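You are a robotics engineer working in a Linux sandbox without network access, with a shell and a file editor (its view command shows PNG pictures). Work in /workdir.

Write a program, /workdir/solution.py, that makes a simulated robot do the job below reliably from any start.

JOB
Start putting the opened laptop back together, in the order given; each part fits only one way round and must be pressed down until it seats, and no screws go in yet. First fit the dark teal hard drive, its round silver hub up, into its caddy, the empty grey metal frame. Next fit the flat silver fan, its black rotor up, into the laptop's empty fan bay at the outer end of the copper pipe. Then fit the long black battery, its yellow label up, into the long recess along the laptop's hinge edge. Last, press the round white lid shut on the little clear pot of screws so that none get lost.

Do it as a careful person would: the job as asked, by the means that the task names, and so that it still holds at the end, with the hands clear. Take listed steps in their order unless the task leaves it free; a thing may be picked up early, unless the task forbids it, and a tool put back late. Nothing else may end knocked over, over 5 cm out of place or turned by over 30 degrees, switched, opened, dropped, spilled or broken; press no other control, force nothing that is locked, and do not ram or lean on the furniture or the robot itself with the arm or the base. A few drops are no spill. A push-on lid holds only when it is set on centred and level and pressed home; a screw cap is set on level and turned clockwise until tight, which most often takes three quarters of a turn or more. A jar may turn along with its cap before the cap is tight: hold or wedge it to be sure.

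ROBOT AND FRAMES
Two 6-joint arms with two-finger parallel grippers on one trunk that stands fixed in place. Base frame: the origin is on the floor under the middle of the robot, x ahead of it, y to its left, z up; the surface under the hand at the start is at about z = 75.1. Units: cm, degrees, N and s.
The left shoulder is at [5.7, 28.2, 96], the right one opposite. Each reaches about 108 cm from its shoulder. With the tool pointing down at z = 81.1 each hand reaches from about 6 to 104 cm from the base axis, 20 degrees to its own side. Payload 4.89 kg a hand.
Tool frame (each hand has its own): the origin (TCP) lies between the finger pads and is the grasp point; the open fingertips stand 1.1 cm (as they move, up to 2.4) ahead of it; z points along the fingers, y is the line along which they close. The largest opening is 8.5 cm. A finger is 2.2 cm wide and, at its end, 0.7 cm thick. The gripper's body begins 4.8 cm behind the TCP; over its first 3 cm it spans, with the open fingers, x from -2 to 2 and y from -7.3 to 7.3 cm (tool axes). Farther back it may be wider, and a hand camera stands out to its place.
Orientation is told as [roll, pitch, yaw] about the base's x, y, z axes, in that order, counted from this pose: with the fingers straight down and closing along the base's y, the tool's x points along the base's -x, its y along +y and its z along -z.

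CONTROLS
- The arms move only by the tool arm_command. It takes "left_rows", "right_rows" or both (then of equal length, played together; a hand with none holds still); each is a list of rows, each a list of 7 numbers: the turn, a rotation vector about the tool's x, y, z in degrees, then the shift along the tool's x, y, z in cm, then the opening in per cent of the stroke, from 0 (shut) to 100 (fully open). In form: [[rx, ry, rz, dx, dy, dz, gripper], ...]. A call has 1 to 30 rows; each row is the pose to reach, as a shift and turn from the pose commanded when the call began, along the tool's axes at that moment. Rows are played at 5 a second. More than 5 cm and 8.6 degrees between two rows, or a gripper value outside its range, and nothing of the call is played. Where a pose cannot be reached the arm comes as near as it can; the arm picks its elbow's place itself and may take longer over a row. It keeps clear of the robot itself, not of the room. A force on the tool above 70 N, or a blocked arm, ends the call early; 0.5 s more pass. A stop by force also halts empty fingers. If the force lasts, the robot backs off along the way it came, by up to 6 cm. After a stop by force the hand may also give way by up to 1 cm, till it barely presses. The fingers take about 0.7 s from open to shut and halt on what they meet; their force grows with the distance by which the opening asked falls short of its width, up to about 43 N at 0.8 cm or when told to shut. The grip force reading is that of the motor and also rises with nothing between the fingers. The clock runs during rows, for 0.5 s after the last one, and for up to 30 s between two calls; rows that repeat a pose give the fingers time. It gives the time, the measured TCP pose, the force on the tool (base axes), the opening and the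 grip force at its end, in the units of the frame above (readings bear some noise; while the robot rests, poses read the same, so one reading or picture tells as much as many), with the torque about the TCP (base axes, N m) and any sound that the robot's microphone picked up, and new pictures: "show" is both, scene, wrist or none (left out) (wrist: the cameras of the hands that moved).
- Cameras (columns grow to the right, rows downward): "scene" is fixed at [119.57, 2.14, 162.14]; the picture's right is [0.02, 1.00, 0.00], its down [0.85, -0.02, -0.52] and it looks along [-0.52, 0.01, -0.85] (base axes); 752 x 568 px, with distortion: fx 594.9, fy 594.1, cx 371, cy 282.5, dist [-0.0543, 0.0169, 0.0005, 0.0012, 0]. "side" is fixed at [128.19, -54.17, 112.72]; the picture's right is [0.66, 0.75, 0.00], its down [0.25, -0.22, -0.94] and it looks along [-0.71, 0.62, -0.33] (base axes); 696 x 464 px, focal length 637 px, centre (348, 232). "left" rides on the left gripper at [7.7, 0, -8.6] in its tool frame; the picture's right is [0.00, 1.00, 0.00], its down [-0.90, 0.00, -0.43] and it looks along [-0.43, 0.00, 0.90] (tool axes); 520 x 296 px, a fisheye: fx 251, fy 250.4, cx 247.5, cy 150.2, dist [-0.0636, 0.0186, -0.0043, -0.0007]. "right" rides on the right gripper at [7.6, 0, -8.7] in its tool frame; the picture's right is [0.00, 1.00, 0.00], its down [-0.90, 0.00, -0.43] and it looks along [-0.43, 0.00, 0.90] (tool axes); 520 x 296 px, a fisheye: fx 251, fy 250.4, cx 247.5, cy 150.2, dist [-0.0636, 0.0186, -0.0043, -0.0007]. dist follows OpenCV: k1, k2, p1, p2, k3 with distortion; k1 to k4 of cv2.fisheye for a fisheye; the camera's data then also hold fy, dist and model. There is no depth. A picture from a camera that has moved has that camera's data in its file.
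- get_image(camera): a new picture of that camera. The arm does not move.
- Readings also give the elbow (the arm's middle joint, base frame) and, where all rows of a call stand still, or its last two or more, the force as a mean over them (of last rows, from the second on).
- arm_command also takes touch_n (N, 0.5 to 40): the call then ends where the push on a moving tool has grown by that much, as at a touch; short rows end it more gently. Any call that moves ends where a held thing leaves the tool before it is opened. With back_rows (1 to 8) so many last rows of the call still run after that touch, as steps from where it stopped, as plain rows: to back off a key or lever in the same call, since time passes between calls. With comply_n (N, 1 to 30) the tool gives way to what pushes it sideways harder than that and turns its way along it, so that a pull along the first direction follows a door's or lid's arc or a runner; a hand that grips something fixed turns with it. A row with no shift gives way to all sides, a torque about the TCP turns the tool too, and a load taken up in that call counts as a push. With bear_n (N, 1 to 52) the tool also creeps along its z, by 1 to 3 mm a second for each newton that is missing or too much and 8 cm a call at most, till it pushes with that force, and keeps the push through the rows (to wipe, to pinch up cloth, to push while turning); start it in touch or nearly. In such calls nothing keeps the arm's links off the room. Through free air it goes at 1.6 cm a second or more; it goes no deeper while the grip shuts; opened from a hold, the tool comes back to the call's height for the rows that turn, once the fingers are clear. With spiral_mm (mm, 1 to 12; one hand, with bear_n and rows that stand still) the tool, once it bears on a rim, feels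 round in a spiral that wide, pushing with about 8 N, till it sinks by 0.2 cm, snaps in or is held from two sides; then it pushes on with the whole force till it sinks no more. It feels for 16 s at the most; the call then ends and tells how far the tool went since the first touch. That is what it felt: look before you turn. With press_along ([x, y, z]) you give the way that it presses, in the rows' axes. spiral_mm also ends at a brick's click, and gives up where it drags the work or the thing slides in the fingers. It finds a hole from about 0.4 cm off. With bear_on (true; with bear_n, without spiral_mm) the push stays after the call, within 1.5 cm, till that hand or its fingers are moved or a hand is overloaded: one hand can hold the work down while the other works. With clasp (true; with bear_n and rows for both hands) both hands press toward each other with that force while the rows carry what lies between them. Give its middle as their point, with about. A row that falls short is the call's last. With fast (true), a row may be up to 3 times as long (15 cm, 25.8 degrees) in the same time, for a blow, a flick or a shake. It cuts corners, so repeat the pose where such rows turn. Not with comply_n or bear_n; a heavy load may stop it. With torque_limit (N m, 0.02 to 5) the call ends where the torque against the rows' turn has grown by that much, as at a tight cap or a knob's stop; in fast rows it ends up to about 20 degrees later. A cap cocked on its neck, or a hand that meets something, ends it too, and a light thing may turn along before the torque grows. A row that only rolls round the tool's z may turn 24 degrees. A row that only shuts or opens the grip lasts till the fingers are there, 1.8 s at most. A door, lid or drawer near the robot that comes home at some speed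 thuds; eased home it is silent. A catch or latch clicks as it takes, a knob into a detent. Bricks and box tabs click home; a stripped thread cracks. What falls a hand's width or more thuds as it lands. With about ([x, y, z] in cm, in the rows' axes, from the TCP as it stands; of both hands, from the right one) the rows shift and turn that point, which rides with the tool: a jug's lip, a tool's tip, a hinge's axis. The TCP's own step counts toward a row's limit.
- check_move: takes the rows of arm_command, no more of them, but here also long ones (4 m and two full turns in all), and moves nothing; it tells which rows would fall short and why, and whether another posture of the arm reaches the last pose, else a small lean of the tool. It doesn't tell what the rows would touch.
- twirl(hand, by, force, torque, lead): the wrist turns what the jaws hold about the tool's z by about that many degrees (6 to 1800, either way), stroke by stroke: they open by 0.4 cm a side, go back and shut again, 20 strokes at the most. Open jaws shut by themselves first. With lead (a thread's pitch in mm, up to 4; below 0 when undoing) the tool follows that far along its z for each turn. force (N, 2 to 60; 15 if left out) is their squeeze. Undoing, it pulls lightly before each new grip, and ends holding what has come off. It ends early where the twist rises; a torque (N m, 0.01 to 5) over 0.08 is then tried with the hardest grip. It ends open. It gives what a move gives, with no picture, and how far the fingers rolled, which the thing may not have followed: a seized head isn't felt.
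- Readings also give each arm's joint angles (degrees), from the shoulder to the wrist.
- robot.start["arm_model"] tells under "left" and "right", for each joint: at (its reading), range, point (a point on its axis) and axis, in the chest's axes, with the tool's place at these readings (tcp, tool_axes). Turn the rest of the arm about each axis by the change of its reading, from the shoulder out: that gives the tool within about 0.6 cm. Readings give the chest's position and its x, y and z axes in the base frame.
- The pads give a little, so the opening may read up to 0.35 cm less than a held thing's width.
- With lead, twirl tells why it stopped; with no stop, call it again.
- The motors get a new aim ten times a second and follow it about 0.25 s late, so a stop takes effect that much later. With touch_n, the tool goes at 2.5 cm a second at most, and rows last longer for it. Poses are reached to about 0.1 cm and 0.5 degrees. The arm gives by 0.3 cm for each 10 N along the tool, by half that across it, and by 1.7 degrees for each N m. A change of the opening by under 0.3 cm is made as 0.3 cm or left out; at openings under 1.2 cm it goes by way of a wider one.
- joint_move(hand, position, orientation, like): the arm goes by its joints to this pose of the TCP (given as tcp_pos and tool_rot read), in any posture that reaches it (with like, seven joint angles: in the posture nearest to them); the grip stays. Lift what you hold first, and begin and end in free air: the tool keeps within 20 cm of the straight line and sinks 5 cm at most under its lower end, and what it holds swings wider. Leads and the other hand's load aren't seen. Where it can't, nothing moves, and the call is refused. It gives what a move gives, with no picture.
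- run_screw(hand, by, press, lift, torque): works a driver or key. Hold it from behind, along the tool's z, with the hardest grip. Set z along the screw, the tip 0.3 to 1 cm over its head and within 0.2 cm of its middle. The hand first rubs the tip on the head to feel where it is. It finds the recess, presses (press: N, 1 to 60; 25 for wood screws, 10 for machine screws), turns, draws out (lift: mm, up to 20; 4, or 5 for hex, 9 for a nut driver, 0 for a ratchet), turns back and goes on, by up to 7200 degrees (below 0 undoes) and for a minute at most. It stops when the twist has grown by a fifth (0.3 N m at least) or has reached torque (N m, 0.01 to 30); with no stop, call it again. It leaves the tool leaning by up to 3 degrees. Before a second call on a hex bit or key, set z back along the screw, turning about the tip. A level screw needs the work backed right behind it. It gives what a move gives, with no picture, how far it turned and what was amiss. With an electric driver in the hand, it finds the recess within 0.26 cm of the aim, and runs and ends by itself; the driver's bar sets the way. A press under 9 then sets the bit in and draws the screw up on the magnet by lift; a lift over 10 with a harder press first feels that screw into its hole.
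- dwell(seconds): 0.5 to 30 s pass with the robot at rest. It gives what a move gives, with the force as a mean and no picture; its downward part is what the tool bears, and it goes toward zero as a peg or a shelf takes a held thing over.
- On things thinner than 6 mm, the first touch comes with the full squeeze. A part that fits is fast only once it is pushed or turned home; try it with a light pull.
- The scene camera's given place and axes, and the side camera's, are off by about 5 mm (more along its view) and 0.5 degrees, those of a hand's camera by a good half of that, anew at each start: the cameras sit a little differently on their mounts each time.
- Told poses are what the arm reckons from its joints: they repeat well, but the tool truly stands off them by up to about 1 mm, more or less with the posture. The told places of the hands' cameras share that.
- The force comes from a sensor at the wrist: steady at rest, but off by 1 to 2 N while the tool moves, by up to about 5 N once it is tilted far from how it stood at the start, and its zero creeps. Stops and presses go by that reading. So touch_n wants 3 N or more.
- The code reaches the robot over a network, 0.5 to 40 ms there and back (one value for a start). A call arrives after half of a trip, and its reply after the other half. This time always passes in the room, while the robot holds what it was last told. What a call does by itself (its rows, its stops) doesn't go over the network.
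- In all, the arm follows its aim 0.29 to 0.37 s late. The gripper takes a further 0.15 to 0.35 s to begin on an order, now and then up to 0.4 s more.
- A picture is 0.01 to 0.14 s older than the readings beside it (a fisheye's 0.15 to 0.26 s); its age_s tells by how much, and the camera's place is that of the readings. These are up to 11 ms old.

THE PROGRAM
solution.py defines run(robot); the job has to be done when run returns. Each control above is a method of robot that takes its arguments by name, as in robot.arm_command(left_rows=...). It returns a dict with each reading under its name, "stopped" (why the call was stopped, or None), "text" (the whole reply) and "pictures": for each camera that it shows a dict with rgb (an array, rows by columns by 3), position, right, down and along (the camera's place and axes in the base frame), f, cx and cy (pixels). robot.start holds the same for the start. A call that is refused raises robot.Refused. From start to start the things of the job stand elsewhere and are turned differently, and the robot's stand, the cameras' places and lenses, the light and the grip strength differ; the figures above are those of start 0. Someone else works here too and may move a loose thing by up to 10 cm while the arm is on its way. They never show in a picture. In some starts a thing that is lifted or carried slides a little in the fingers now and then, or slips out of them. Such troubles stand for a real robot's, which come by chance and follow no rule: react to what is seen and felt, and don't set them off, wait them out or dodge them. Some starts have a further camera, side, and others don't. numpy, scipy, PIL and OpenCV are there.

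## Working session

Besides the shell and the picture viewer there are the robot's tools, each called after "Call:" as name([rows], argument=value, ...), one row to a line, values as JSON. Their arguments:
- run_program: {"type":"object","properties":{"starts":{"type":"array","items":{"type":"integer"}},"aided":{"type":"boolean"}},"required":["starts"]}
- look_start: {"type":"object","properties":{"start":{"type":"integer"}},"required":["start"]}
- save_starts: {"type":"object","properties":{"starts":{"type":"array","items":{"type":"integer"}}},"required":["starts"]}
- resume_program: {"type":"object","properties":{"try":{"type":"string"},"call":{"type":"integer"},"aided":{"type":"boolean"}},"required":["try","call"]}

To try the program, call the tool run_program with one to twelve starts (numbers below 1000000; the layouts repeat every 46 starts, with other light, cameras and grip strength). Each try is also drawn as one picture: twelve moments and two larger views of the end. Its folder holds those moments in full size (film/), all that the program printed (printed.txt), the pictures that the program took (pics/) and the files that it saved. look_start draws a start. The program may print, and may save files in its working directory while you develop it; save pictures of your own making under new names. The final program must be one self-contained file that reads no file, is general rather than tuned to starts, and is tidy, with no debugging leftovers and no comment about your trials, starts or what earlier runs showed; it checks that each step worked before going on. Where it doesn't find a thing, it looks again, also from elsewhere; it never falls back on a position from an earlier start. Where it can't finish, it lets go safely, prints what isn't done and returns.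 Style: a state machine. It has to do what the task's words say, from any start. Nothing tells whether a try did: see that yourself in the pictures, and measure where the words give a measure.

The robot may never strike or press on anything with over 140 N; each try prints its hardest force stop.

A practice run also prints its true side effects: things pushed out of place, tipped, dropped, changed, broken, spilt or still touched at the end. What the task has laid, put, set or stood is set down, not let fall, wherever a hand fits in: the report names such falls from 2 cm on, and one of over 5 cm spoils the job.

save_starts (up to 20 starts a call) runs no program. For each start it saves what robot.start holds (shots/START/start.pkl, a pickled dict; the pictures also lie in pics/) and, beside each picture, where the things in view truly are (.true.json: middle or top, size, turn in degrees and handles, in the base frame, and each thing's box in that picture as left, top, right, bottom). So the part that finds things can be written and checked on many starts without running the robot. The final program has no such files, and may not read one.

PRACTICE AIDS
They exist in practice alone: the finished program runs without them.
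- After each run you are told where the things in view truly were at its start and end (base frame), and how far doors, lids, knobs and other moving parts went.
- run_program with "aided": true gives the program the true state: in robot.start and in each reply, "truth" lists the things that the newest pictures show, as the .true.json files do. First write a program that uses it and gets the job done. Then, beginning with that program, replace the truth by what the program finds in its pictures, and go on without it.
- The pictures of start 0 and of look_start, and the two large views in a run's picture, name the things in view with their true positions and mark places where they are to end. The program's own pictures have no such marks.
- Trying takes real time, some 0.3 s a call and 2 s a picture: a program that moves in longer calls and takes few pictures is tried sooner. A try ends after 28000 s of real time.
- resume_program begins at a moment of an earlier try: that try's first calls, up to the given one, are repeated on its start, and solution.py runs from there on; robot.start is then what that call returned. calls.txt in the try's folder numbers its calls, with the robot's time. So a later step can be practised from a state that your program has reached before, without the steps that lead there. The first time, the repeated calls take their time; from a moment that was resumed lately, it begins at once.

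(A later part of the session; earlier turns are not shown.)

Call:
run_program(starts=[126,127,128,129,130,131,132,133,134,135,136,137])

```text
start 126: the program ran to its end; ended at 377 s after 250 calls; force stops 0; side effects: none; picture: runs/035_start126/film.png
truly, at the start (base frame, cm): drive caddy middle [85.9, -6.0, 75.4], turned 43.0 degrees; opened laptop middle [49.6, 13.3, 76.5], turned -89.0 degrees; screw pot middle [60.3, -9.0, 76.1], turned -90.0 degrees; copper heat sink middle [47.3, 24.5, 76.6], turned -89.0 degrees; 4 GB memory module middle [55.9, 21.2, 76.6], turned -89.0 degrees; wireless card middle [46.8, 18.1, 76.7], turned -89.0 degrees; solid state drive middle [75.5, -33.0, 75.4], turned -98.0 degrees; laptop screen lid middle [49.7, 13.3, 75.3], turned to -0.0 degrees (shut 0.0, open 130.0); screw pot lid middle [57.0, -18.0, 75.4], turned -90.0 degrees; 8 GB memory module middle [82.0, -40.0, 75.2], turned -78.0 degrees; laptop battery middle [68.6, 11.4, 75.5], turned -90.0 degrees; toothbrush middle [54.9, -8.3, 75.8], turned 23.0 degrees; hard drive middle [79.0, 18.0, 75.4], turned 0.0 degrees; laptop charging plug middle [96.5, -28.9, 75.5], turned 0.0 degrees; steel parts dish middle [90.0, 33.0, 76.6], turned -90.0 degrees; charger lead middle [97.9, -49.9, 75.3]
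truly, at the end (base frame, cm): drive caddy middle [85.6, -5.7, 75.4], turned 43.0 degrees; opened laptop middle [49.6, 13.3, 76.5], turned -89.0 degrees; screw pot middle [60.2, -8.9, 76.1], turned -90.0 degrees; copper heat sink middle [47.3, 24.5, 76.6], turned -89.0 degrees; laptop fan middle [44.2, 24.3, 76.5], turned -89.0 degrees; fan rotor middle [43.6, 24.5, 76.5], turned to -0.0 degrees (shut 0.0, open 360.0); 4 GB memory module middle [55.9, 21.2, 76.6], turned -89.0 degrees; wireless card middle [46.8, 18.1, 76.7], turned -89.0 degrees; laptop battery middle [39.0, 12.5, 76.6], turned -89.0 degrees; solid state drive middle [75.5, -33.0, 75.4], turned -98.0 degrees; laptop charger cord middle [74.3, -72.2, 77.6]; laptop screen lid middle [49.7, 13.3, 75.3], turned to -0.0 degrees (shut 0.0, open 130.0)
truly, parts that move: laptop screen lid turns from 0 (shut) to 130 (open) degrees: -0 at the start, -0 to -0 on the way, -0 at the end; fan rotor turns from 0 (shut) to 360 (open) degrees: 0 at the start, 0 to 0.1 on the way, -0 at the end
hard drive f p c l g f P f fan f p c l g pop f P f battery f p c l g f lid f p c l g f

start 127: the program ran to its end; ended at 372 s after 232 calls; force stops 0; side effects: none; picture: runs/035_start127/film.png
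truly, at the start (base frame, cm): drive caddy middle [77.9, -19.2, 75.4], turned -24.0 degrees; opened laptop middle [49.6, 13.3, 76.5], turned -89.0 degrees; screw pot middle [60.3, -9.0, 76.1], turned -90.0 degrees; 4 GB memory module middle [55.9, 21.2, 76.6], turned -89.0 degrees; hard drive middle [79.0, 18.0, 75.4], turned 0.0 degrees; laptop battery middle [68.6, 11.4, 75.5], turned -90.0 degrees; copper heat sink middle [47.3, 24.5, 76.6], turned -89.0 degrees; steel parts dish middle [90.0, 33.0, 76.6], turned -90.0 degrees; wireless card middle [46.8, 18.1, 76.7], turned -89.0 degrees; wireless card screw middle [45.3, 18.0, 76.6], turned -89.0 degrees; laptop screen lid middle [49.7, 13.3, 75.3], turned to -0.0 degrees (shut 0.0, open 130.0); fan rotor middle [91.0, 16.0, 75.4], turned to 0.0 degrees (shut 0.0, open 360.0); laptop fan middle [91.6, 15.8, 75.4], turned -90.0 degrees; cleaning cloth middle [103.5, 29.2, 75.1], its own corners [[95.5, 33.1, 75.1], [95.7, 33.1, 75.2], [111.5, 32.7, 75.2], [111.4, 32.8, 75.1]], 54% lying open; laptop charger cord middle [74.3, -72.2, 77.6]
truly, at the end (base frame, cm): drive caddy middle [78.1, -18.8, 75.4], turned -24.0 degrees; opened laptop middle [49.6, 13.3, 76.5], turned -89.0 degrees; screw pot middle [60.4, -9.0, 76.1], turned -90.0 degrees; copper heat sink middle [47.3, 24.5, 76.6], turned -89.0 degrees; laptop fan middle [44.2, 24.3, 76.5], turned -88.0 degrees; fan rotor middle [43.6, 24.5, 76.5], turned to 0.1 degrees (shut 0.0, open 360.0); 4 GB memory module middle [55.9, 21.2, 76.6], turned -89.0 degrees; wireless card middle [46.8, 18.1, 76.7], turned -89.0 degrees; laptop battery middle [39.0, 12.5, 76.6], turned -89.0 degrees; laptop screen lid middle [49.7, 13.3, 75.3], turned to -0.0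 degrees (shut 0.0, open 130.0); solid state drive middle [75.5, -33.0, 75.4], turned -98.0 degrees
truly, parts that move: laptop screen lid turns from 0 (shut) to 130 (open) degrees: -0 at the start, -0 to -0 on the way, -0 at the end; fan rotor turns from 0 (shut) to 360 (open) degrees: 0 at the start, 0 to 0.1 on the way, 0.1 at the end
hard drive f p c l g f P f fan f p c l g f battery f p c l g f lid f p c l g f

start 128: the program ran to its end; ended at 475 s after 314 calls; force stops 0; side effects: none; picture: runs/035_start128/film.png
truly, at the start (base frame, cm): drive caddy middle [78.1, -15.5, 75.4], turned -116.0 degrees; opened laptop middle [49.6, 8.3, 76.5], turned -89.0 degrees; screw pot middle [60.3, -14.0, 76.1], turned -90.0 degrees; 4 GB memory module middle [55.9, 16.2, 76.6], turned -89.0 degrees; hard drive middle [79.0, 13.0, 75.4], turned 0.0 degrees; laptop battery middle [68.6, 6.4, 75.5], turned -90.0 degrees; steel parts dish middle [90.0, 28.0, 76.6], turned -90.0 degrees; screw pot lid middle [57.0, -23.0, 75.4], turned -90.0 degrees; toothbrush middle [54.9, -13.3, 75.8], turned 23.0 degrees; copper heat sink middle [47.3, 19.5, 76.6], turned -89.0 degrees; wireless card middle [46.8, 13.1, 76.7], turned -89.0 degrees; wireless card screw middle [45.3, 13.0, 76.6], turned -89.0 degrees; laptop screen lid middle [49.7, 8.3, 75.3], turned to -0.0 degrees (shut 0.0, open 130.0); fan rotor middle [91.0, 11.0, 75.4], turned to 0.0 degrees (shut 0.0, open 360.0); laptop fan middle [91.6, 10.8, 75.4], turned -90.0 degrees; cleaning cloth middle [103.5, 24.2, 75.1], its own corners [[95.5, 28.1, 75.1], [95.7, 28.1, 75.2], [111.5, 27.7, 75.2], [111.4, 27.8, 75.1]], 54% lying open
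truly, at the end (base frame, cm): drive caddy middle [77.6, -15.4, 75.4], turned -115.0 degrees; opened laptop middle [49.6, 8.3, 76.5], turned -89.0 degrees; screw pot middle [60.4, -14.0, 76.1], turned -90.0 degrees; copper heat sink middle [47.3, 19.5, 76.6], turned -89.0 degrees; laptop fan middle [44.2, 19.3, 76.5], turned -88.0 degrees; fan rotor middle [43.6, 19.5, 76.5], turned to 0.1 degrees (shut 0.0, open 360.0); solid state drive middle [75.5, -38.0, 75.4], turned -98.0 degrees; 4 GB memory module middle [55.9, 16.2, 76.6], turned -89.0 degrees; wireless card middle [46.8, 13.1, 76.7], turned -89.0 degrees
truly, parts that move: laptop screen lid turns from 0 (shut) to 130 (open) degrees: -0 at the start, -0 to -0 on the way, -0 at the end; fan rotor turns from 0 (shut) to 360 (open) degrees: 0 at the start, 0 to 0.1 on the way, 0.1 at the end
hard drive f p SLIP f p c SLIP f p c SLIP f p c l g f P f fan f p c l g f battery f p c l g f lid f p c l g f

start 129: the program ran to its end; ended at 461 s after 310 calls; force stops 0; side effects: none; picture: runs/035_start129/film.png
truly, at the start (base frame, cm): drive caddy middle [93.1, -1.6, 75.4], turned -146.0 degrees; opened laptop middle [51.4, 22.6, 76.5], turned -94.0 degrees; screw pot middle [60.3, -4.0, 76.1], turned -90.0 degrees; 4 GB memory module middle [58.4, 29.8, 76.6], turned -94.0 degrees; screw pot lid middle [57.0, -13.0, 75.4], turned -90.0 degrees; copper heat sink middle [50.2, 33.9, 76.6], turned -94.0 degrees; toothbrush middle [54.9, -3.3, 75.8], turned 23.0 degrees; wireless card middle [49.1, 27.6, 76.7], turned -94.0 degrees; laptop screen lid middle [51.5, 22.6, 75.3], turned to -0.0 degrees (shut 0.0, open 130.0); laptop battery middle [68.6, 16.4, 75.5], turned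 -90.0 degrees; hard drive middle [79.0, 23.0, 75.4], turned 0.0 degrees; solid state drive middle [75.5, -28.0, 75.4], turned -98.0 degrees; steel parts dish middle [90.0, 38.0, 76.6], turned -90.0 degrees; 8 GB memory module middle [82.0, -35.0, 75.2], turned -78.0 degrees; fan rotor middle [91.0, 21.0, 75.4], turned to 0.0 degrees (shut 0.0, open 360.0); laptop fan middle [91.6, 20.8, 75.4], turned -90.0 degrees
truly, at the end (base frame, cm): drive caddy middle [92.8, -1.4, 75.4], turned -147.0 degrees; opened laptop middle [51.4, 22.6, 76.5], turned -94.0 degrees; screw pot middle [60.4, -3.9, 76.1], turned -90.0 degrees; copper heat sink middle [50.2, 33.9, 76.6], turned -94.0 degrees; laptop fan middle [47.1, 34.0, 76.5], turned -95.0 degrees; fan rotor middle [46.5, 34.2, 76.5], turned to -0.9 degrees (shut 0.0, open 360.0); wireless card middle [49.1, 27.5, 76.7], turned -94.0 degrees; 4 GB memory module middle [58.4, 29.8, 76.6], turned -94.0 degrees; laptop battery middle [40.7, 22.7, 76.6], turned -95.0 degrees; laptop screen lid middle [51.5, 22.6, 75.3], turned to -0.0 degrees (shut 0.0, open 130.0); laptop charger cord middle [74.3, -67.2, 77.6]
truly, parts that move: laptop screen lid turns from 0 (shut) to 130 (open) degrees: -0 at the start, -0 to -0 on the way, -0 at the end; fan rotor turns from 0 (shut) to 360 (open) degrees: 0 at the start, -1 to 0.1 on the way, -0.9 at the end
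hard drive f p ASIDE g f p c l g f P f fan f p c SLIP f p c l g pop f P f battery f p c l g f lid f p c l g f

start 130: the program ran to its end; ended at 404 s after 263 calls; force stops 0; side effects: none; picture: runs/035_start130/film.png
truly, at the start (base frame, cm): drive caddy middle [87.5, -1.4, 75.4], turned -128.0 degrees; opened laptop middle [49.6, 13.3, 76.5], turned -89.0 degrees; screw pot middle [60.3, -9.0, 76.1], turned -90.0 degrees; screw pot lid middle [57.0, -18.0, 75.4], turned -90.0 degrees; toothbrush middle [54.9, -8.3, 75.8], turned 23.0 degrees; 4 GB memory module middle [55.9, 21.2, 76.6], turned -89.0 degrees; copper heat sink middle [47.3, 24.5, 76.6], turned -89.0 degrees; wireless card middle [46.8, 18.1, 76.7], turned -89.0 degrees; laptop screen lid middle [49.7, 13.3, 75.3], turned to -0.0 degrees (shut 0.0, open 130.0); laptop battery middle [68.6, 11.4, 75.5], turned -90.0 degrees; hard drive middle [79.0, 18.0, 75.4], turned 0.0 degrees; solid state drive middle [75.5, -33.0, 75.4], turned -98.0 degrees; steel parts dish middle [90.0, 33.0, 76.6], turned -90.0 degrees; caddy screw middle [90.0, 35.0, 76.3], turned -90.0 degrees; 8 GB memory module middle [82.0, -40.0, 75.2], turned -78.0 degrees
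truly, at the end (base frame, cm): drive caddy middle [87.1, -1.2, 75.4], turned -128.0 degrees; opened laptop middle [49.6, 13.3, 76.5], turned -89.0 degrees; screw pot middle [60.4, -9.0, 76.1], turned -90.0 degrees; copper heat sink middle [47.3, 24.4, 76.6], turned -89.0 degrees; laptop fan middle [44.2, 24.3, 76.5], turned -89.0 degrees; fan rotor middle [43.6, 24.5, 76.5], turned to 0.1 degrees (shut 0.0, open 360.0); 4 GB memory module middle [55.9, 21.2, 76.6], turned -89.0 degrees; wireless card middle [46.8, 18.0, 76.7], turned -89.0 degrees; laptop battery middle [39.0, 12.4, 76.6], turned -89.0 degrees; solid state drive middle [75.5, -33.0, 75.4], turned -98.0 degrees; laptop screen lid middle [49.7, 13.3, 75.3], turned to -0.0 degrees (shut 0.0, open 130.0); laptop charger cord middle [74.3, -72.2, 77.6]
truly, parts that move: laptop screen lid turns from 0 (shut) to 130 (open) degrees: -0 at the start, -0 to -0 on the way, -0 at the end; fan rotor turns from 0 (shut) to 360 (open) degrees: 0 at the start, 0 to 0.1 on the way, 0.1 at the end
hard drive f p ASIDE g f p c l g f P f fan f p c l g f battery f p c l g f lid f p c l g f

start 131: the program ran to its end; ended at 403 s after 259 calls; force stops 0; side effects: none; picture: runs/035_start131/film.png
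truly, at the start (base frame, cm): drive caddy middle [83.3, -16.1, 75.4], turned -54.0 degrees; opened laptop middle [54.6, 13.3, 76.5], turned -89.0 degrees; screw pot middle [65.3, -9.0, 76.1], turned -90.0 degrees; solid state drive middle [80.5, -33.0, 75.4], turned -98.0 degrees; screw pot lid middle [62.0, -18.0, 75.4], turned -90.0 degrees; 4 GB memory module middle [60.9, 21.2, 76.6], turned -89.0 degrees; 8 GB memory module middle [87.0, -40.0, 75.2], turned -78.0 degrees; copper heat sink middle [52.3, 24.5, 76.6], turned -89.0 degrees; caddy screw middle [93.0, 33.0, 76.3], turned -90.0 degrees; hard drive middle [84.0, 18.0, 75.4], turned 0.0 degrees; toothbrush middle [59.9, -8.3, 75.8], turned 23.0 degrees; steel parts dish middle [95.0, 33.0, 76.6], turned -90.0 degrees; laptop battery middle [73.6, 11.4, 75.5], turned -90.0 degrees; wireless card middle [51.8, 18.1, 76.7], turned -89.0 degrees; laptop screen lid middle [54.7, 13.3, 75.3], turned to -0.0 degrees (shut 0.0, open 130.0); fan rotor middle [96.0, 16.0, 75.4], turned to 0.0 degrees (shut 0.0, open 360.0)
truly, at the end (base frame, cm): drive caddy middle [82.9, -16.4, 75.4], turned -55.0 degrees; opened laptop middle [54.6, 13.3, 76.5], turned -89.0 degrees; screw pot middle [65.4, -8.9, 76.1], turned -90.0 degrees; copper heat sink middle [52.3, 24.5, 76.6], turned -89.0 degrees; laptop fan middle [49.2, 24.3, 76.5], turned -89.0 degrees; fan rotor middle [48.6, 24.5, 76.5], turned to 0.0 degrees (shut 0.0, open 360.0); wireless card middle [51.8, 18.1, 76.7], turned -89.0 degrees; 4 GB memory module middle [60.9, 21.2, 76.6], turned -89.0 degrees; laptop battery middle [44.0, 12.5, 76.6], turned -89.0 degrees
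truly, parts that move: laptop screen lid turns from 0 (shut) to 130 (open) degrees: -0 at the start, -0 to -0 on the way, -0 at the end; fan rotor turns from 0 (shut) to 360 (open) degrees: 0 at the start, 0 to 0.1 on the way, 0 at the end
hard drive f p c l g f P f fan f SLIDE f p c l g pop f P f battery f p c l g f lid f p c l g f

start 132: the program ran to its end; ended at 423 s after 273 calls; force stops 1, the hardest at 70 N; side effects: none; picture: runs/035_start132/film.png
truly, at the start (base frame, cm): drive caddy middle [68.8, -10.4, 75.4], turned -163.0 degrees; opened laptop middle [44.6, 18.3, 76.5], turned -89.0 degrees; screw pot middle [55.3, -4.0, 76.1], turned -90.0 degrees; screw pot lid middle [52.0, -13.0, 75.4], turned -90.0 degrees; toothbrush middle [49.9, -3.3, 75.8], turned 23.0 degrees; 4 GB memory module middle [50.9, 26.2, 76.6], turned -89.0 degrees; copper heat sink middle [42.3, 29.5, 76.6], turned -89.0 degrees; wireless card middle [41.8, 23.1, 76.7], turned -89.0 degrees; solid state drive middle [70.5, -28.0, 75.4], turned -98.0 degrees; laptop screen lid middle [44.7, 18.3, 75.3], turned to -0.0 degrees (shut 0.0, open 130.0); laptop battery middle [63.6, 16.4, 75.5], turned -90.0 degrees; hard drive middle [74.0, 23.0, 75.4], turned 0.0 degrees; 8 GB memory module middle [77.0, -35.0, 75.2], turned -78.0 degrees; caddy screw middle [83.0, 38.0, 76.3], turned -90.0 degrees; fan screw middle [83.5, 36.5, 76.3], turned -90.0 degrees; caddy screw middle [85.0, 36.0, 76.3], turned -90.0 degrees
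truly, at the end (base frame, cm): drive caddy middle [68.6, -10.0, 75.4], turned -163.0 degrees; opened laptop middle [44.6, 18.3, 76.5], turned -89.0 degrees; screw pot middle [55.4, -4.0, 76.1], turned -90.0 degrees; copper heat sink middle [42.3, 29.4, 76.6], turned -89.0 degrees; laptop fan middle [39.2, 29.3, 76.5], turned -89.0 degrees; fan rotor middle [38.6, 29.5, 76.5], turned to 0.1 degrees (shut 0.0, open 360.0); 4 GB memory module middle [50.9, 26.2, 76.6], turned -89.0 degrees; wireless card middle [41.8, 23.0, 76.7], turned -89.0 degrees; laptop charger cord middle [69.3, -67.2, 77.6]; laptop screen lid middle [44.7, 18.3, 75.3], turned to -0.0 degrees (shut 0.0, open 130.0); laptop battery middle [34.0, 17.5, 76.6], turned -89.0 degrees; solid state drive middle [70.5, -28.0, 75.4], turned -98.0 degrees
truly, parts that move: laptop screen lid turns from 0 (shut) to 130 (open) degrees: -0 at the start, -0 to -0 on the way, -0 at the end; fan rotor turns from 0 (shut) to 360 (open) degrees: 0 at the start, 0 to 0.1 on the way, 0.1 at the end
hard drive f p c l g f P f fan f p c l g f battery f p c l pop g f hard drive f P f fan f P f battery f P f lid f p c l g f

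start 133: the program ran to its end; ended at 369 s after 241 calls; force stops 0; side effects: none; picture: runs/035_start133/film.png
truly, at the start (base frame, cm): drive caddy middle [77.2, -13.3, 75.4], turned -131.0 degrees; opened laptop middle [44.6, 18.3, 76.5], turned -89.0 degrees; screw pot middle [55.3, -4.0, 76.1], turned -90.0 degrees; 4 GB memory module middle [50.9, 26.2, 76.6], turned -89.0 degrees; laptop battery middle [63.6, 16.4, 75.5], turned -90.0 degrees; screw pot lid middle [52.0, -13.0, 75.4], turned -90.0 degrees; hard drive middle [74.0, 23.0, 75.4], turned 0.0 degrees; wireless card middle [41.8, 23.1, 76.7], turned -89.0 degrees; laptop screen lid middle [44.7, 18.3, 75.3], turned to -0.0 degrees (shut 0.0, open 130.0); copper heat sink middle [42.3, 29.5, 76.6], turned -89.0 degrees; toothbrush middle [49.9, -3.3, 75.8], turned 23.0 degrees; solid state drive middle [70.5, -28.0, 75.4], turned -98.0 degrees; fan screw middle [83.5, 36.5, 76.3], turned -90.0 degrees; caddy screw middle [83.0, 38.0, 76.3], turned -90.0 degrees; caddy screw middle [85.0, 36.0, 76.3], turned -90.0 degrees; fan rotor middle [86.0, 21.0, 75.4], turned to 0.0 degrees (shut 0.0, open 360.0)
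truly, at the end (base frame, cm): drive caddy middle [76.8, -12.9, 75.4], turned -131.0 degrees; opened laptop middle [44.6, 18.3, 76.5], turned -89.0 degrees; screw pot middle [55.6, -4.2, 76.1], turned -91.0 degrees; copper heat sink middle [42.3, 29.5, 76.6], turned -89.0 degrees; laptop fan middle [39.2, 29.3, 76.5], turned -88.0 degrees; fan rotor middle [38.6, 29.5, 76.5], turned to -0.0 degrees (shut 0.0, open 360.0); 4 GB memory module middle [50.9, 26.2, 76.6], turned -89.0 degrees; wireless card middle [41.8, 23.1, 76.7], turned -89.0 degrees; laptop charger cord middle [69.3, -67.2, 77.6]; laptop screen lid middle [44.7, 18.3, 75.3], turned to -0.0 degrees (shut 0.0, open 130.0); laptop battery middle [34.0, 17.5, 76.6], turned -89.0 degrees; solid state drive middle [70.5, -28.0, 75.4], turned -98.0 degrees
truly, parts that move: laptop screen lid turns from 0 (shut) to 130 (open) degrees: -0 at the start, -0 to -0 on the way, -0 at the end; fan rotor turns from 0 (shut) to 360 (open) degrees: 0 at the start, 0 to 0 on the way, -0 at the end
hard drive f p c l l c l g f P f fan f p c l g f battery f p c l g f lid f p c l g f

start 134: the program ran to its end; ended at 372 s after 236 calls; force stops 0; side effects: none; picture: runs/035_start134/film.png
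truly, at the start (base frame, cm): drive caddy middle [94.0, -15.4, 75.4], turned -43.0 degrees; opened laptop middle [49.6, 13.3, 76.5], turned -89.0 degrees; screw pot middle [60.3, -9.0, 76.1], turned -90.0 degrees; screw pot lid middle [57.0, -18.0, 75.4], turned -90.0 degrees; 4 GB memory module middle [55.9, 21.2, 76.6], turned -89.0 degrees; copper heat sink middle [47.3, 24.5, 76.6], turned -89.0 degrees; wireless card middle [46.8, 18.1, 76.7], turned -89.0 degrees; solid state drive middle [75.5, -33.0, 75.4], turned -98.0 degrees; toothbrush middle [54.9, -8.3, 75.8], turned 23.0 degrees; laptop screen lid middle [49.7, 13.3, 75.3], turned to -0.0 degrees (shut 0.0, open 130.0); laptop battery middle [68.6, 11.4, 75.5], turned -90.0 degrees; 8 GB memory module middle [82.0, -40.0, 75.2], turned -78.0 degrees; hard drive middle [79.0, 18.0, 75.4], turned 0.0 degrees; laptop charging plug middle [96.5, -28.9, 75.5], turned 0.0 degrees; steel parts dish middle [90.0, 33.0, 76.6], turned -90.0 degrees; caddy screw middle [90.0, 35.0, 76.3], turned -90.0 degrees
truly, at the end (base frame, cm): drive caddy middle [93.7, -15.8, 75.4], turned -44.0 degrees; opened laptop middle [49.6, 13.4, 76.5], turned -89.0 degrees; screw pot middle [60.3, -9.0, 76.1], turned -90.0 degrees; copper heat sink middle [47.3, 24.5, 76.6], turned -89.0 degrees; laptop fan middle [44.2, 24.4, 76.5], turned -89.0 degrees; fan rotor middle [43.6, 24.5, 76.5], turned to 0.0 degrees (shut 0.0, open 360.0); 4 GB memory module middle [55.9, 21.3, 76.6], turned -89.0 degrees; wireless card middle [46.8, 18.1, 76.7], turned -89.0 degrees; laptop battery middle [38.9, 12.5, 76.6], turned -89.0 degrees; laptop screen lid middle [49.7, 13.4, 75.3], turned to -0.0 degrees (shut 0.0, open 130.0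); solid state drive middle [75.5, -33.0, 75.4], turned -98.0 degrees
truly, parts that move: laptop screen lid turns from 0 (shut) to 130 (open) degrees: -0 at the start, -0 to -0 on the way, -0 at the end; fan rotor turns from 0 (shut) to 360 (open) degrees: 0 at the start, 0 to 0 on the way, 0 at the end
hard drive f p c l g f P f fan f p c l g f battery f p c l g f lid f p c l g f

start 135: the program ran to its end; ended at 451 s after 276 calls; force stops 0; side effects: none; picture: runs/035_start135/film.png
truly, at the start (base frame, cm): drive caddy middle [92.0, -1.6, 75.4], turned 105.0 degrees; opened laptop middle [54.6, 18.3, 76.5], turned -89.0 degrees; screw pot middle [65.3, -4.0, 76.1], turned -90.0 degrees; screw pot lid middle [62.0, -13.0, 75.4], turned -90.0 degrees; toothbrush middle [59.9, -3.3, 75.8], turned 23.0 degrees; copper heat sink middle [52.3, 29.5, 76.6], turned -89.0 degrees; 4 GB memory module middle [60.9, 26.2, 76.6], turned -89.0 degrees; solid state drive middle [80.5, -28.0, 75.4], turned -98.0 degrees; wireless card middle [51.8, 23.1, 76.7], turned -89.0 degrees; laptop screen lid middle [54.7, 18.3, 75.3], turned to -0.0 degrees (shut 0.0, open 130.0); laptop battery middle [73.6, 16.4, 75.5], turned -90.0 degrees; 8 GB memory module middle [87.0, -35.0, 75.2], turned -78.0 degrees; hard drive middle [84.0, 23.0, 75.4], turned 0.0 degrees; laptop charging plug middle [101.5, -23.9, 75.5], turned 0.0 degrees
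truly, at the end (base frame, cm): drive caddy middle [89.5, -2.1, 75.4], turned 105.0 degrees; opened laptop middle [54.6, 18.3, 76.5], turned -89.0 degrees; screw pot middle [65.3, -4.0, 76.1], turned -89.0 degrees; copper heat sink middle [52.3, 29.5, 76.6], turned -89.0 degrees; laptop fan middle [49.2, 29.3, 76.5], turned -89.0 degrees; fan rotor middle [48.6, 29.5, 76.5], turned to -0.1 degrees (shut 0.0, open 360.0); wireless card middle [51.8, 23.1, 76.7], turned -89.0 degrees; 4 GB memory module middle [60.9, 26.2, 76.6], turned -89.0 degrees; laptop battery middle [44.0, 17.5, 76.6], turned -89.0 degrees; laptop screen lid middle [54.7, 18.3, 75.3], turned to -0.0 degrees (shut 0.0, open 130.0)
truly, parts that move: laptop screen lid turns from 0 (shut) to 130 (open) degrees: -0 at the start, -0 to -0 on the way, -0 at the end; fan rotor turns from 0 (shut) to 360 (open) degrees: 0 at the start, -0.1 to 0 on the way, -0.1 at the end
hard drive f SLIDE f p c l g f P f fan f SLIDE f p c l g f battery f p c l g f lid f p c l g f

start 136: the program ran to its end; ended at 449 s after 288 calls; force stops 0; side effects: none; picture: runs/035_start136/film.png
truly, at the start (base frame, cm): drive caddy middle [75.3, -22.8, 75.4], turned 47.0 degrees; opened laptop middle [49.6, 8.3, 76.5], turned -89.0 degrees; screw pot middle [60.3, -14.0, 76.1], turned -90.0 degrees; 4 GB memory module middle [55.9, 16.2, 76.6], turned -89.0 degrees; wireless card middle [46.8, 13.1, 76.7], turned -89.0 degrees; screw pot lid middle [57.0, -23.0, 75.4], turned -90.0 degrees; copper heat sink middle [47.3, 19.5, 76.6], turned -89.0 degrees; laptop screen lid middle [49.7, 8.3, 75.3], turned to -0.0 degrees (shut 0.0, open 130.0); laptop battery middle [68.6, 6.4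, 75.5], turned -90.0 degrees; toothbrush middle [54.9, -13.3, 75.8], turned 23.0 degrees; hard drive middle [79.0, 13.0, 75.4], turned 0.0 degrees; solid state drive middle [75.5, -38.0, 75.4], turned -98.0 degrees; 8 GB memory module middle [82.0, -45.0, 75.2], turned -78.0 degrees; fan rotor middle [91.0, 11.0, 75.4], turned to 0.0 degrees (shut 0.0, open 360.0); steel parts dish middle [90.0, 28.0, 76.6], turned -90.0 degrees; laptop fan middle [91.6, 10.8, 75.4], turned -90.0 degrees
truly, at the end (base frame, cm): drive caddy middle [75.2, -22.4, 75.4], turned 48.0 degrees; opened laptop middle [49.6, 8.3, 76.5], turned -89.0 degrees; screw pot middle [60.4, -14.0, 76.1], turned -90.0 degrees; copper heat sink middle [47.3, 19.5, 76.6], turned -89.0 degrees; laptop fan middle [44.2, 19.3, 76.5], turned -88.0 degrees; fan rotor middle [43.6, 19.5, 76.5], turned to -0.0 degrees (shut 0.0, open 360.0); solid state drive middle [75.5, -38.0, 75.4], turned -98.0 degrees; 4 GB memory module middle [55.9, 16.2, 76.6], turned -89.0 degrees; wireless card middle [46.8, 13.1, 76.7], turned -89.0 degrees
truly, parts that move: laptop screen lid turns from 0 (shut) to 130 (open) degrees: -0 at the start, -0 to -0 on the way, -0 at the end; fan rotor turns from 0 (shut) to 360 (open) degrees: 0 at the start, 0 to 0 on the way, -0 at the end
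hard drive f p c SLIP f p c l g f P f fan f p c l g f battery f p c SLIP f p c l g f lid f p c l g f

start 137: the program ran to its end; ended at 359 s after 245 calls; force stops 0; side effects: none; picture: runs/035_start137/film.png
truly, at the start (base frame, cm): drive caddy middle [81.9, 6.7, 75.4], turned 140.0 degrees; opened laptop middle [52.5, 21.1, 76.5], turned 87.0 degrees; screw pot middle [60.3, -4.0, 76.1], turned -90.0 degrees; screw pot lid middle [57.0, -13.0, 75.4], turned -90.0 degrees; toothbrush middle [54.9, -3.3, 75.8], turned 23.0 degrees; copper heat sink middle [54.0, 9.8, 76.6], turned 87.0 degrees; solid state drive middle [75.5, -28.0, 75.4], turned -98.0 degrees; 4 GB memory module middle [45.7, 13.6, 76.6], turned 87.0 degrees; wireless card middle [55.0, 16.2, 76.7], turned 87.0 degrees; laptop screen lid middle [52.4, 21.1, 75.3], turned to -0.0 degrees (shut 0.0, open 130.0); laptop battery middle [68.6, 16.4, 75.5], turned -90.0 degrees; hard drive middle [79.0, 23.0, 75.4], turned 0.0 degrees; 8 GB memory module middle [82.0, -35.0, 75.2], turned -78.0 degrees; steel parts dish middle [90.0, 38.0, 76.6], turned -90.0 degrees
truly, at the end (base frame, cm): drive caddy middle [82.3, 7.0, 75.4], turned 139.0 degrees; opened laptop middle [52.5, 21.1, 76.5], turned 87.0 degrees; screw pot middle [60.3, -4.0, 76.1], turned -90.0 degrees; laptop screen lid middle [52.4, 21.1, 75.3], turned to -0.0 degrees (shut 0.0, open 130.0); laptop battery middle [63.2, 21.2, 76.6], turned 87.0 degrees; laptop charger cord middle [74.3, -67.2, 77.6]; wireless card middle [54.9, 16.2, 76.7], turned 87.0 degrees; 4 GB memory module middle [45.7, 13.7, 76.6], turned 87.0 degrees; wireless card screw middle [56.4, 16.1, 76.6], turned 87.0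 degrees
truly, parts that move: laptop screen lid turns from 0 (shut) to 130 (open) degrees: -0 at the start, -0 to -0 on the way, -0 at the end; fan rotor turns from 0 (shut) to 360 (open) degrees: 0 at the start, -7.5 to 0.1 on the way, -7.5 at the end
hard drive f p c SLIP f p c l g f P f fan f p c l g f battery f p c l g f lid f p c l g f
```

```bash
cd /workdir; grep -n -A28 "PICK battery" runs/035_start132/trace.txt | cut -c1-220 | head -90
```

```text
67:t224 c136 PICK battery [left] left hold 0 180 0 spare 23.2 6.2 aside None
68-     v32 battery (63.70 16.38 75.10 | 89.86 t0.0) fit 1.00 shown 0.89 moved 0.04 
69-     feel True off goal (0.02 -0.03 0.47 | 0.04 t0.2) tip 0.05 F [-0.1  0.   0.7] w 4.44
70-     v33 battery (63.69 16.36 75.10 | 89.88 t0.0) fit 1.00 shown 0.76 moved 0.02 
71-     v34 HELD (-0.04 0.02 -2.45 | -179.87 t0.1) [0.97, 1.0, 0.9, 0.88]
72-t243 c148 CARRY battery [left] held (-0.04 0.02 -2.45 | -179.87 t0.1) w 3.29
73-     v35 HELD (-0.01 0.00 -2.46 | -179.97 t0.1) [0.99, 1.0, 0.9, 0.88]
74-     v36 HELD (-0.05 -0.03 -2.46 | 179.98 t0.1) [0.93, 0.99, 0.9, 0.88]
75-     v36 laptop (44.63 18.31 75.10 | 91.05 t0.0) fit 0.85 shown 0.12 moved 0.05 
76-t248 c152 LOWER battery [left] held (-0.05 -0.03 -2.46 | 179.98 t0.1) w 3.29
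77-     v37 HELD (-0.04 0.01 -2.46 | -179.98 t0.1) [0.94, 1.0, 0.9, 0.88]
78-     v37 laptop (44.69 18.25 75.10 | 91.04 t0.0) fit 0.84 shown 0.12 moved 0.09 
79-      >> t259 heard: pop
80-     feel True off goal (0.02 -0.02 0.58 | -0.23 t0.4) tip 1.52 F [ 0.1 -0.1  0.8] w 3.29
81-      >> t265 heard: snap
82-     push [4, 7, 13, 7] sank 0.20 True
83-t267 c167 LET_GO battery [left] held (-0.04 0.01 -2.46 | -179.98 t0.1) w 3.29 miss (0.07 0.06 0.03 | -0.23 t0.8)
84-t271 c169 FIND battery [left] 
85-     v38 REC battery (33.98 17.47 76.22 | 90.59 t1.7) fit 1.00 shown 1.00 [1.0, 1.0, 0.19, 0.17, 0.99, 0.15]
86-     v38 laptop (44.62 18.28 75.10 | 91.08 t0.0) fit 0.88 shown 0.45 moved 0.08 
87-t276 c173 JUDGE battery [left] miss (0.01 0.00 0.00 | -0.50 t1.7) snapped True
88-t276 c173 FIND hard drive [left] 
89-     v39 REC hard drive (69.10 -9.92 75.10 | -163.23 t0.0) fit 0.98 shown 1.00 [0.98, 0.98, 0.98, 0.98, 0.09, 0.13, 0.98, 0.98, 0.11]
90-     v40 REC caddy (68.52 -10.05 75.10 | -163.51 t0.0) fit 0.95 shown 0.71 [0.95, 0.95, 0.57, 0.76, 0.54, 0.76, 0.14, 0.95]
91-t286 c179 JUDGE hard drive [left] miss (-0.04 0.03 -0.06 | 0.28 t0.0) snapped False
92-t286 c179 PRESS hard drive [left] 
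93-     v41 hard drive (69.04 -9.97 75.10 | -163.22 t0.0) fit 0.95 shown 0.61 moved 0.08 
94-     feel True off goal (-0.03 0.09 0.76 | 0.13 t0.1) tip 0.86 F [-0.4 -0.3  1.9] w 3.55
95-     push [5, 9, 13, 17, 20, 24, 5] sank 0.00 False
```

View /workdir/runs/035_start132/film.png

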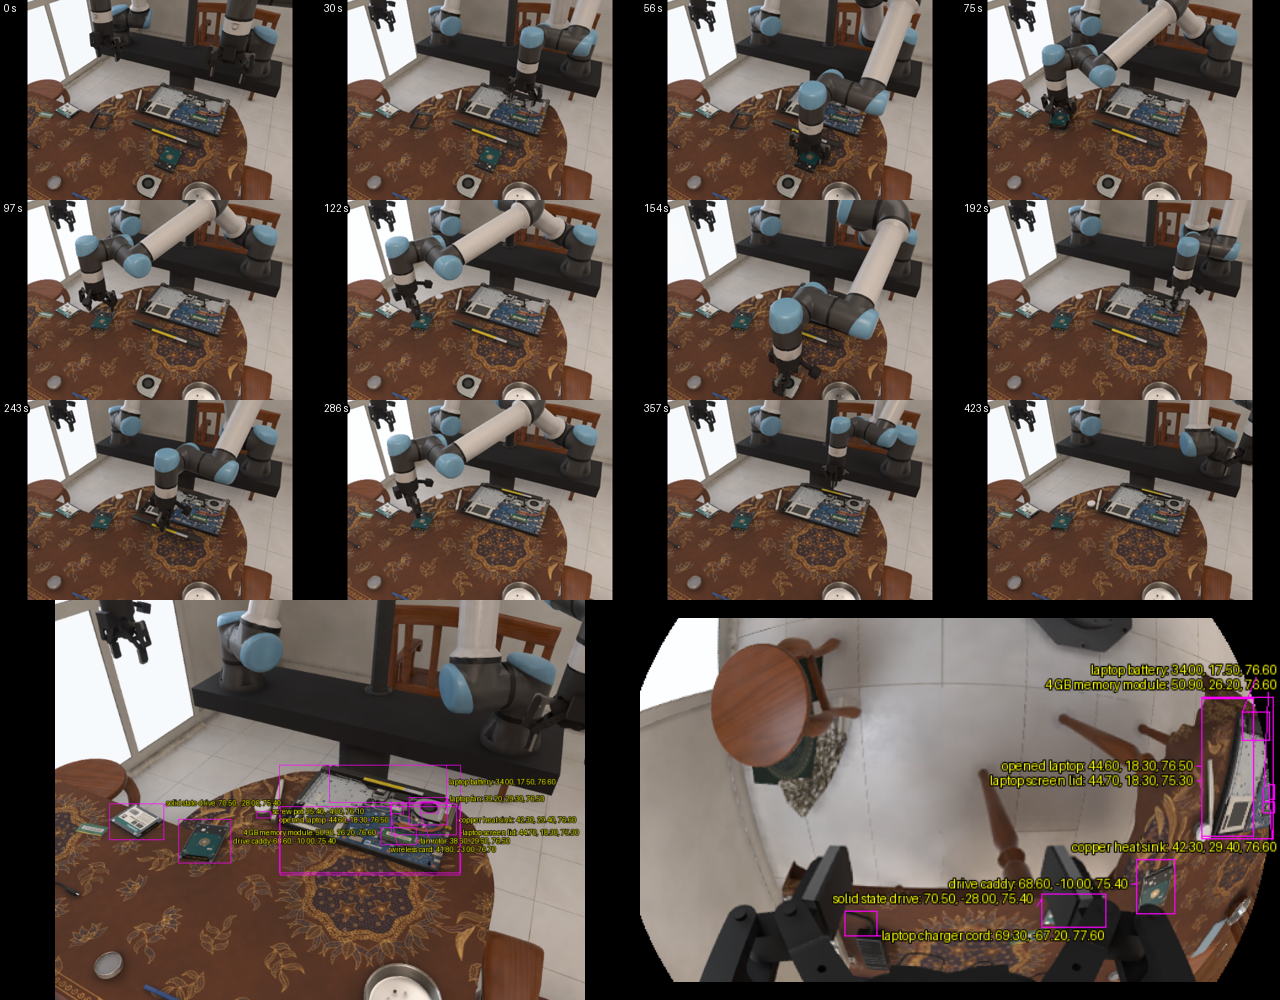

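```bash
cd /workdir && sed -n 150,170p runs/035_start132/calls.txt | cut -c1-260; sed -n 44,66p runs/035_start132/trace.txt | cut -c1-200;  sed -n 95,150p runs/035_start132/trace.txt | cut -c1-200; cat runs/035_start132/printed.txt
```

```text
150 245.8 s arm_command
151 247.5 s arm_command
152 247.5 s get_image
153 249.9 s arm_command
154 251.4 s arm_command
155 251.4 s get_image
156 252.8 s arm_command
157 254.1 s arm_command
158 255.4 s arm_command
159 256.8 s arm_command
160 258.1 s arm_command
161 259.4 s arm_command
162 260.7 s arm_command
163 262.1 s arm_command
164 263.4 s arm_command
165 264.8 s arm_command
166 266.1 s arm_command
167 267.2 s arm_command
168 269.7 s arm_command
169 271.0 s arm_command
170 272.6 s arm_command
     feel True off goal (0.03 -0.02 0.40 | 0.16 t0.3) tip 0.02 F [-0.8 -0.2  1.6] w 8.1
     v22 fan (86.01 20.91 75.10 | -90.23 t0.0) fit 0.99 shown 0.97 moved 0.02 
     v23 HELD (0.86 -0.59 -1.67 | -0.17 t0.3) [0.94, 0.98, 0.98, 0.98]
t167 c98 CARRY fan [left] held (0.86 -0.59 -1.67 | -0.17 t0.3) w 7.25
     v24 HELD (0.85 -0.54 -1.68 | -0.19 t0.3) [0.94, 0.97, 0.97, 0.98]
     v25 HELD (0.87 -0.57 -1.68 | -0.22 t0.3) [0.83, 0.88, 0.88, 0.88]
     v25 laptop (44.64 18.30 75.10 | 91.21 t0.0) fit 0.92 shown 0.43 moved 0.04 
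t173 c103 LOWER fan [left] held (0.87 -0.57 -1.68 | -0.22 t0.3) w 7.25
     v26 HELD (0.86 -0.59 -1.67 | -0.34 t0.3) [0.94, 0.95, 0.95, 0.95]
     v26 laptop (44.60 18.28 75.10 | 91.18 t0.0) fit 0.83 shown 0.31 moved 0.04 
     feel True off goal (-0.01 -0.01 0.41 | 0.07 t0.1) tip 1.25 F [-0.3 -0.5  0.1] w 7.25
      >> t191 heard: snap
     push [0, 11, 16, 4] sank 0.07 True
t193 c118 LET_GO fan [left] held (0.86 -0.59 -1.67 | -0.34 t0.3) w 7.25 miss (0.03 0.06 -0.01 | 0.17 t0.2)
t197 c120 FIND fan [left] 
     v27 REC fan (38.62 29.40 76.12 | -88.77 t0.3) fit 0.98 shown 1.00 [0.98, 0.98, 0.12, 0.09, 0.96, 0.21]
     v27 laptop (44.63 18.30 75.10 | 91.23 t0.0) fit 0.88 shown 0.61 moved 0.04 
t204 c124 JUDGE fan [left] miss (0.01 0.00 -0.03 | 0.00 t0.3) snapped True
t204 c124 FIND battery [left] 
     v28 REC battery (63.67 16.35 75.10 | 90.01 t0.0) fit 1.00 shown 1.00 [0.12, 0.16, 1.0, 1.0, 0.28, 0.23, 1.0, 1.0, 0.31]
     v29 laptop (44.59 18.29 75.10 | 91.07 t0.0) fit 0.88 shown 1.40 moved 0.05 [-0.13  0.12 -0.3  -0.09  0.25 -0.03]
t224 c136 JUDGE battery [left] miss (-1.67 -29.69 -1.12 | -1.06 t0.0) snapped False
t224 c136 PLAN battery [left] 
     push [5, 9, 13, 17, 20, 24, 5] sank 0.00 False
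t306 c191 FIND hard drive [left] 
     v42 REC hard drive (69.07 -9.95 75.10 | -163.27 t0.0) fit 0.97 shown 1.00 [0.98, 0.97, 0.98, 0.97, 0.11, 0.11, 0.98, 0.97, 0.09]
     v43 REC caddy (68.52 -10.08 75.10 | -163.49 t0.0) fit 0.93 shown 0.71 [0.93, 0.93, 0.52, 0.73, 0.44, 0.73, 0.14, 0.1]
t314 c198 JUDGE hard drive [left] miss (-0.02 0.03 -0.06 | 0.22 t0.0) snapped False
t314 c198 FIND fan [left] 
     v44 REC fan (38.62 29.38 76.12 | -88.63 t0.4) fit 0.98 shown 1.00 [0.98, 0.98, 0.12, 0.11, 0.98, 0.24]
     v44 laptop (44.61 18.27 75.10 | 91.08 t0.0) fit 0.88 shown 0.62 moved 0.02 
t320 c201 JUDGE fan [left] miss (0.01 0.00 -0.03 | 0.29 t0.4) snapped False
t320 c201 PRESS fan [left] 
     v45 fan (38.60 29.38 76.12 | -88.71 t0.4) fit 0.95 shown 0.82 moved 0.02 
      >> t327 heard: snap
     feel True off goal (0.00 0.04 0.70 | -0.07 t0.0) tip 1.82 F [ 0.2 -0.2  1.3] w 4.44
     push [7, 7] sank 0.00 True
t331 c208 FIND fan [left] 
     v46 REC fan (38.62 29.42 76.10 | -88.78 t0.2) fit 0.96 shown 1.00 [0.95, 0.96, 0.12, 0.13, 0.95, 0.2]
     v46 laptop (44.61 18.29 75.10 | 91.08 t0.0) fit 0.91 shown 0.61 moved 0.02 
t335 c212 JUDGE fan [left] miss (-0.00 0.01 -0.05 | 0.13 t0.2) snapped True
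t335 c212 FIND battery [left] 
     v47 REC battery (33.97 17.45 76.25 | 90.61 t1.9) fit 0.99 shown 1.00 [0.99, 0.99, 0.17, 0.17, 0.99, 0.16]
     v47 laptop (44.63 18.27 75.10 | 91.08 t0.0) fit 0.88 shown 0.46 moved 0.03 
t339 c215 JUDGE battery [left] miss (0.01 0.02 0.03 | -0.47 t1.9) snapped False
t339 c215 PRESS battery [left] 
     v48 battery (33.95 17.47 76.25 | 90.45 t1.9) fit 1.00 shown 0.44 moved 0.03 
     feel True off goal (-0.05 -0.04 0.56 | -0.21 t0.1) tip 2.10 F [ 0.5 -0.4  0.9] w 0.59
      >> t354 STOP stopped in row 3 (left hand): the force on the tool passed its limit at 70 N (the readings are from 
     push [6, 12, 18, 24, 1, 1] sank 0.00 False
t357 c226 FIND battery [left] 
     v49 REC battery (33.98 17.46 76.26 | 90.57 t1.8) fit 0.98 shown 1.00 [0.98, 0.98, 0.17, 0.17, 0.98, 0.16]
     v49 laptop (44.64 18.27 75.10 | 91.04 t0.0) fit 0.87 shown 0.43 moved 0.01 
t359 c229 JUDGE battery [left] miss (0.01 0.02 0.04 | -0.46 t1.8) snapped False
t359 c229 FIND lid [left] 
     v50 REC lid (51.96 -13.07 75.10 | 0.00 t0.0) fit 0.95 shown 0.73 [0.12, 0.16, 0.33, 0.19, 0.4, 0.2, 0.27, 0.4, 0.5, 0.3, 0.4, 0.35, 0.47, 0.51, 0.38, 0.24, 0.31, 0.5, 0.42, 0.43, 0.33, 1.0, 0.95,
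     v51 REC pot (55.32 -4.01 75.10 | 0.00 t0.0) fit 1.00 shown 1.00 [0.34, 1.0, 0.26]
t369 c235 JUDGE lid [left] miss (-3.36 -9.06 -1.50 | 0.00 t0.0) snapped False
t369 c235 PLAN lid [left] 
t369 c235 PICK lid [left] left hold 0 260 0 spare 19.7 23.8 aside None
     v52 lid (51.98 -13.08 75.10 | 0.00 t0.0) fit 0.89 shown 0.61 moved 0.02 
     feel True off goal (0.02 0.06 0.43 | -0.30 t0.1) tip 0.03 F [ 0.8 -0.8  1. ] w 4.85
     v53 lid (52.00 -13.07 75.10 | 0.00 t0.0) fit 0.79 shown 0.61 moved 0.03 
     v54 HELD (-0.08 -0.03 -2.37 | 100.30 t0.4) [0.88, 0.88, 0.88, 0.0]
t386 c247 CARRY lid [left] held (-0.08 -0.03 -2.37 | 100.30 t0.4) w 3.66
     v55 HELD (-0.04 -0.00 -2.37 | 100.30 t0.4) [0.67, 0.67, 0.67, 0.0]
     v56 HELD (-0.03 -0.02 -2.37 | 100.30 t0.4) [0.86, 0.86, 0.86, 0.0]
     v56 pot (55.34 -4.03 75.10 | 0.00 t0.0) fit 1.00 shown 1.00 moved 0.03 
t388 c250 LOWER lid [left] held (-0.03 -0.02 -2.37 | 100.30 t0.4) w 3.66
     v57 HELD (-0.05 -0.00 -2.38 | 100.30 t0.4) [0.78, 0.78, 0.78, 0.0]
     v57 pot (55.34 -4.00 75.10 | 0.00 t0.0) fit 1.00 shown 0.34 moved 0.04 
     feel True off goal (-0.01 0.03 0.60 | 0.00 t0.1) tip 1.88 F [ 0.1 -0.8  1.5] w 3.66
      >> t403 heard: snap
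     push [4, 9, 13, 14, 19, 5] sank 0.10 True
t406 c264 LET_GO lid [left] held (-0.05 -0.00 -2.38 | 100.30 t0.4) w 3.66 miss (0.11 -0.03 0.15 | 0.00 t0.1)
t410 c266 FIND lid [left] 
     v58 REC lid (55.49 -4.05 76.61 | 1.00 t0.4) fit 1.00 shown 0.66 [1.0, 0.47, 0.51, 0.23, 0.3, 0.34, 0.31, 0.26, 0.22, 0.17, 0.13, 0.07, 0.21, 0.14, 0.21, 0.23, 0.42, 0.4, 0.3, 1.0, 0.42, 0.4, 1.0,
t416 c270 JUDGE lid [left] miss (0.01 0.00 0.01 | -0.00 t0.4) snapped True
END t423
hard drive f p c l g f P f fan f p c l g f battery f p c l pop g f hard drive f P f fan f P f battery f P f lid f p c l g f
```

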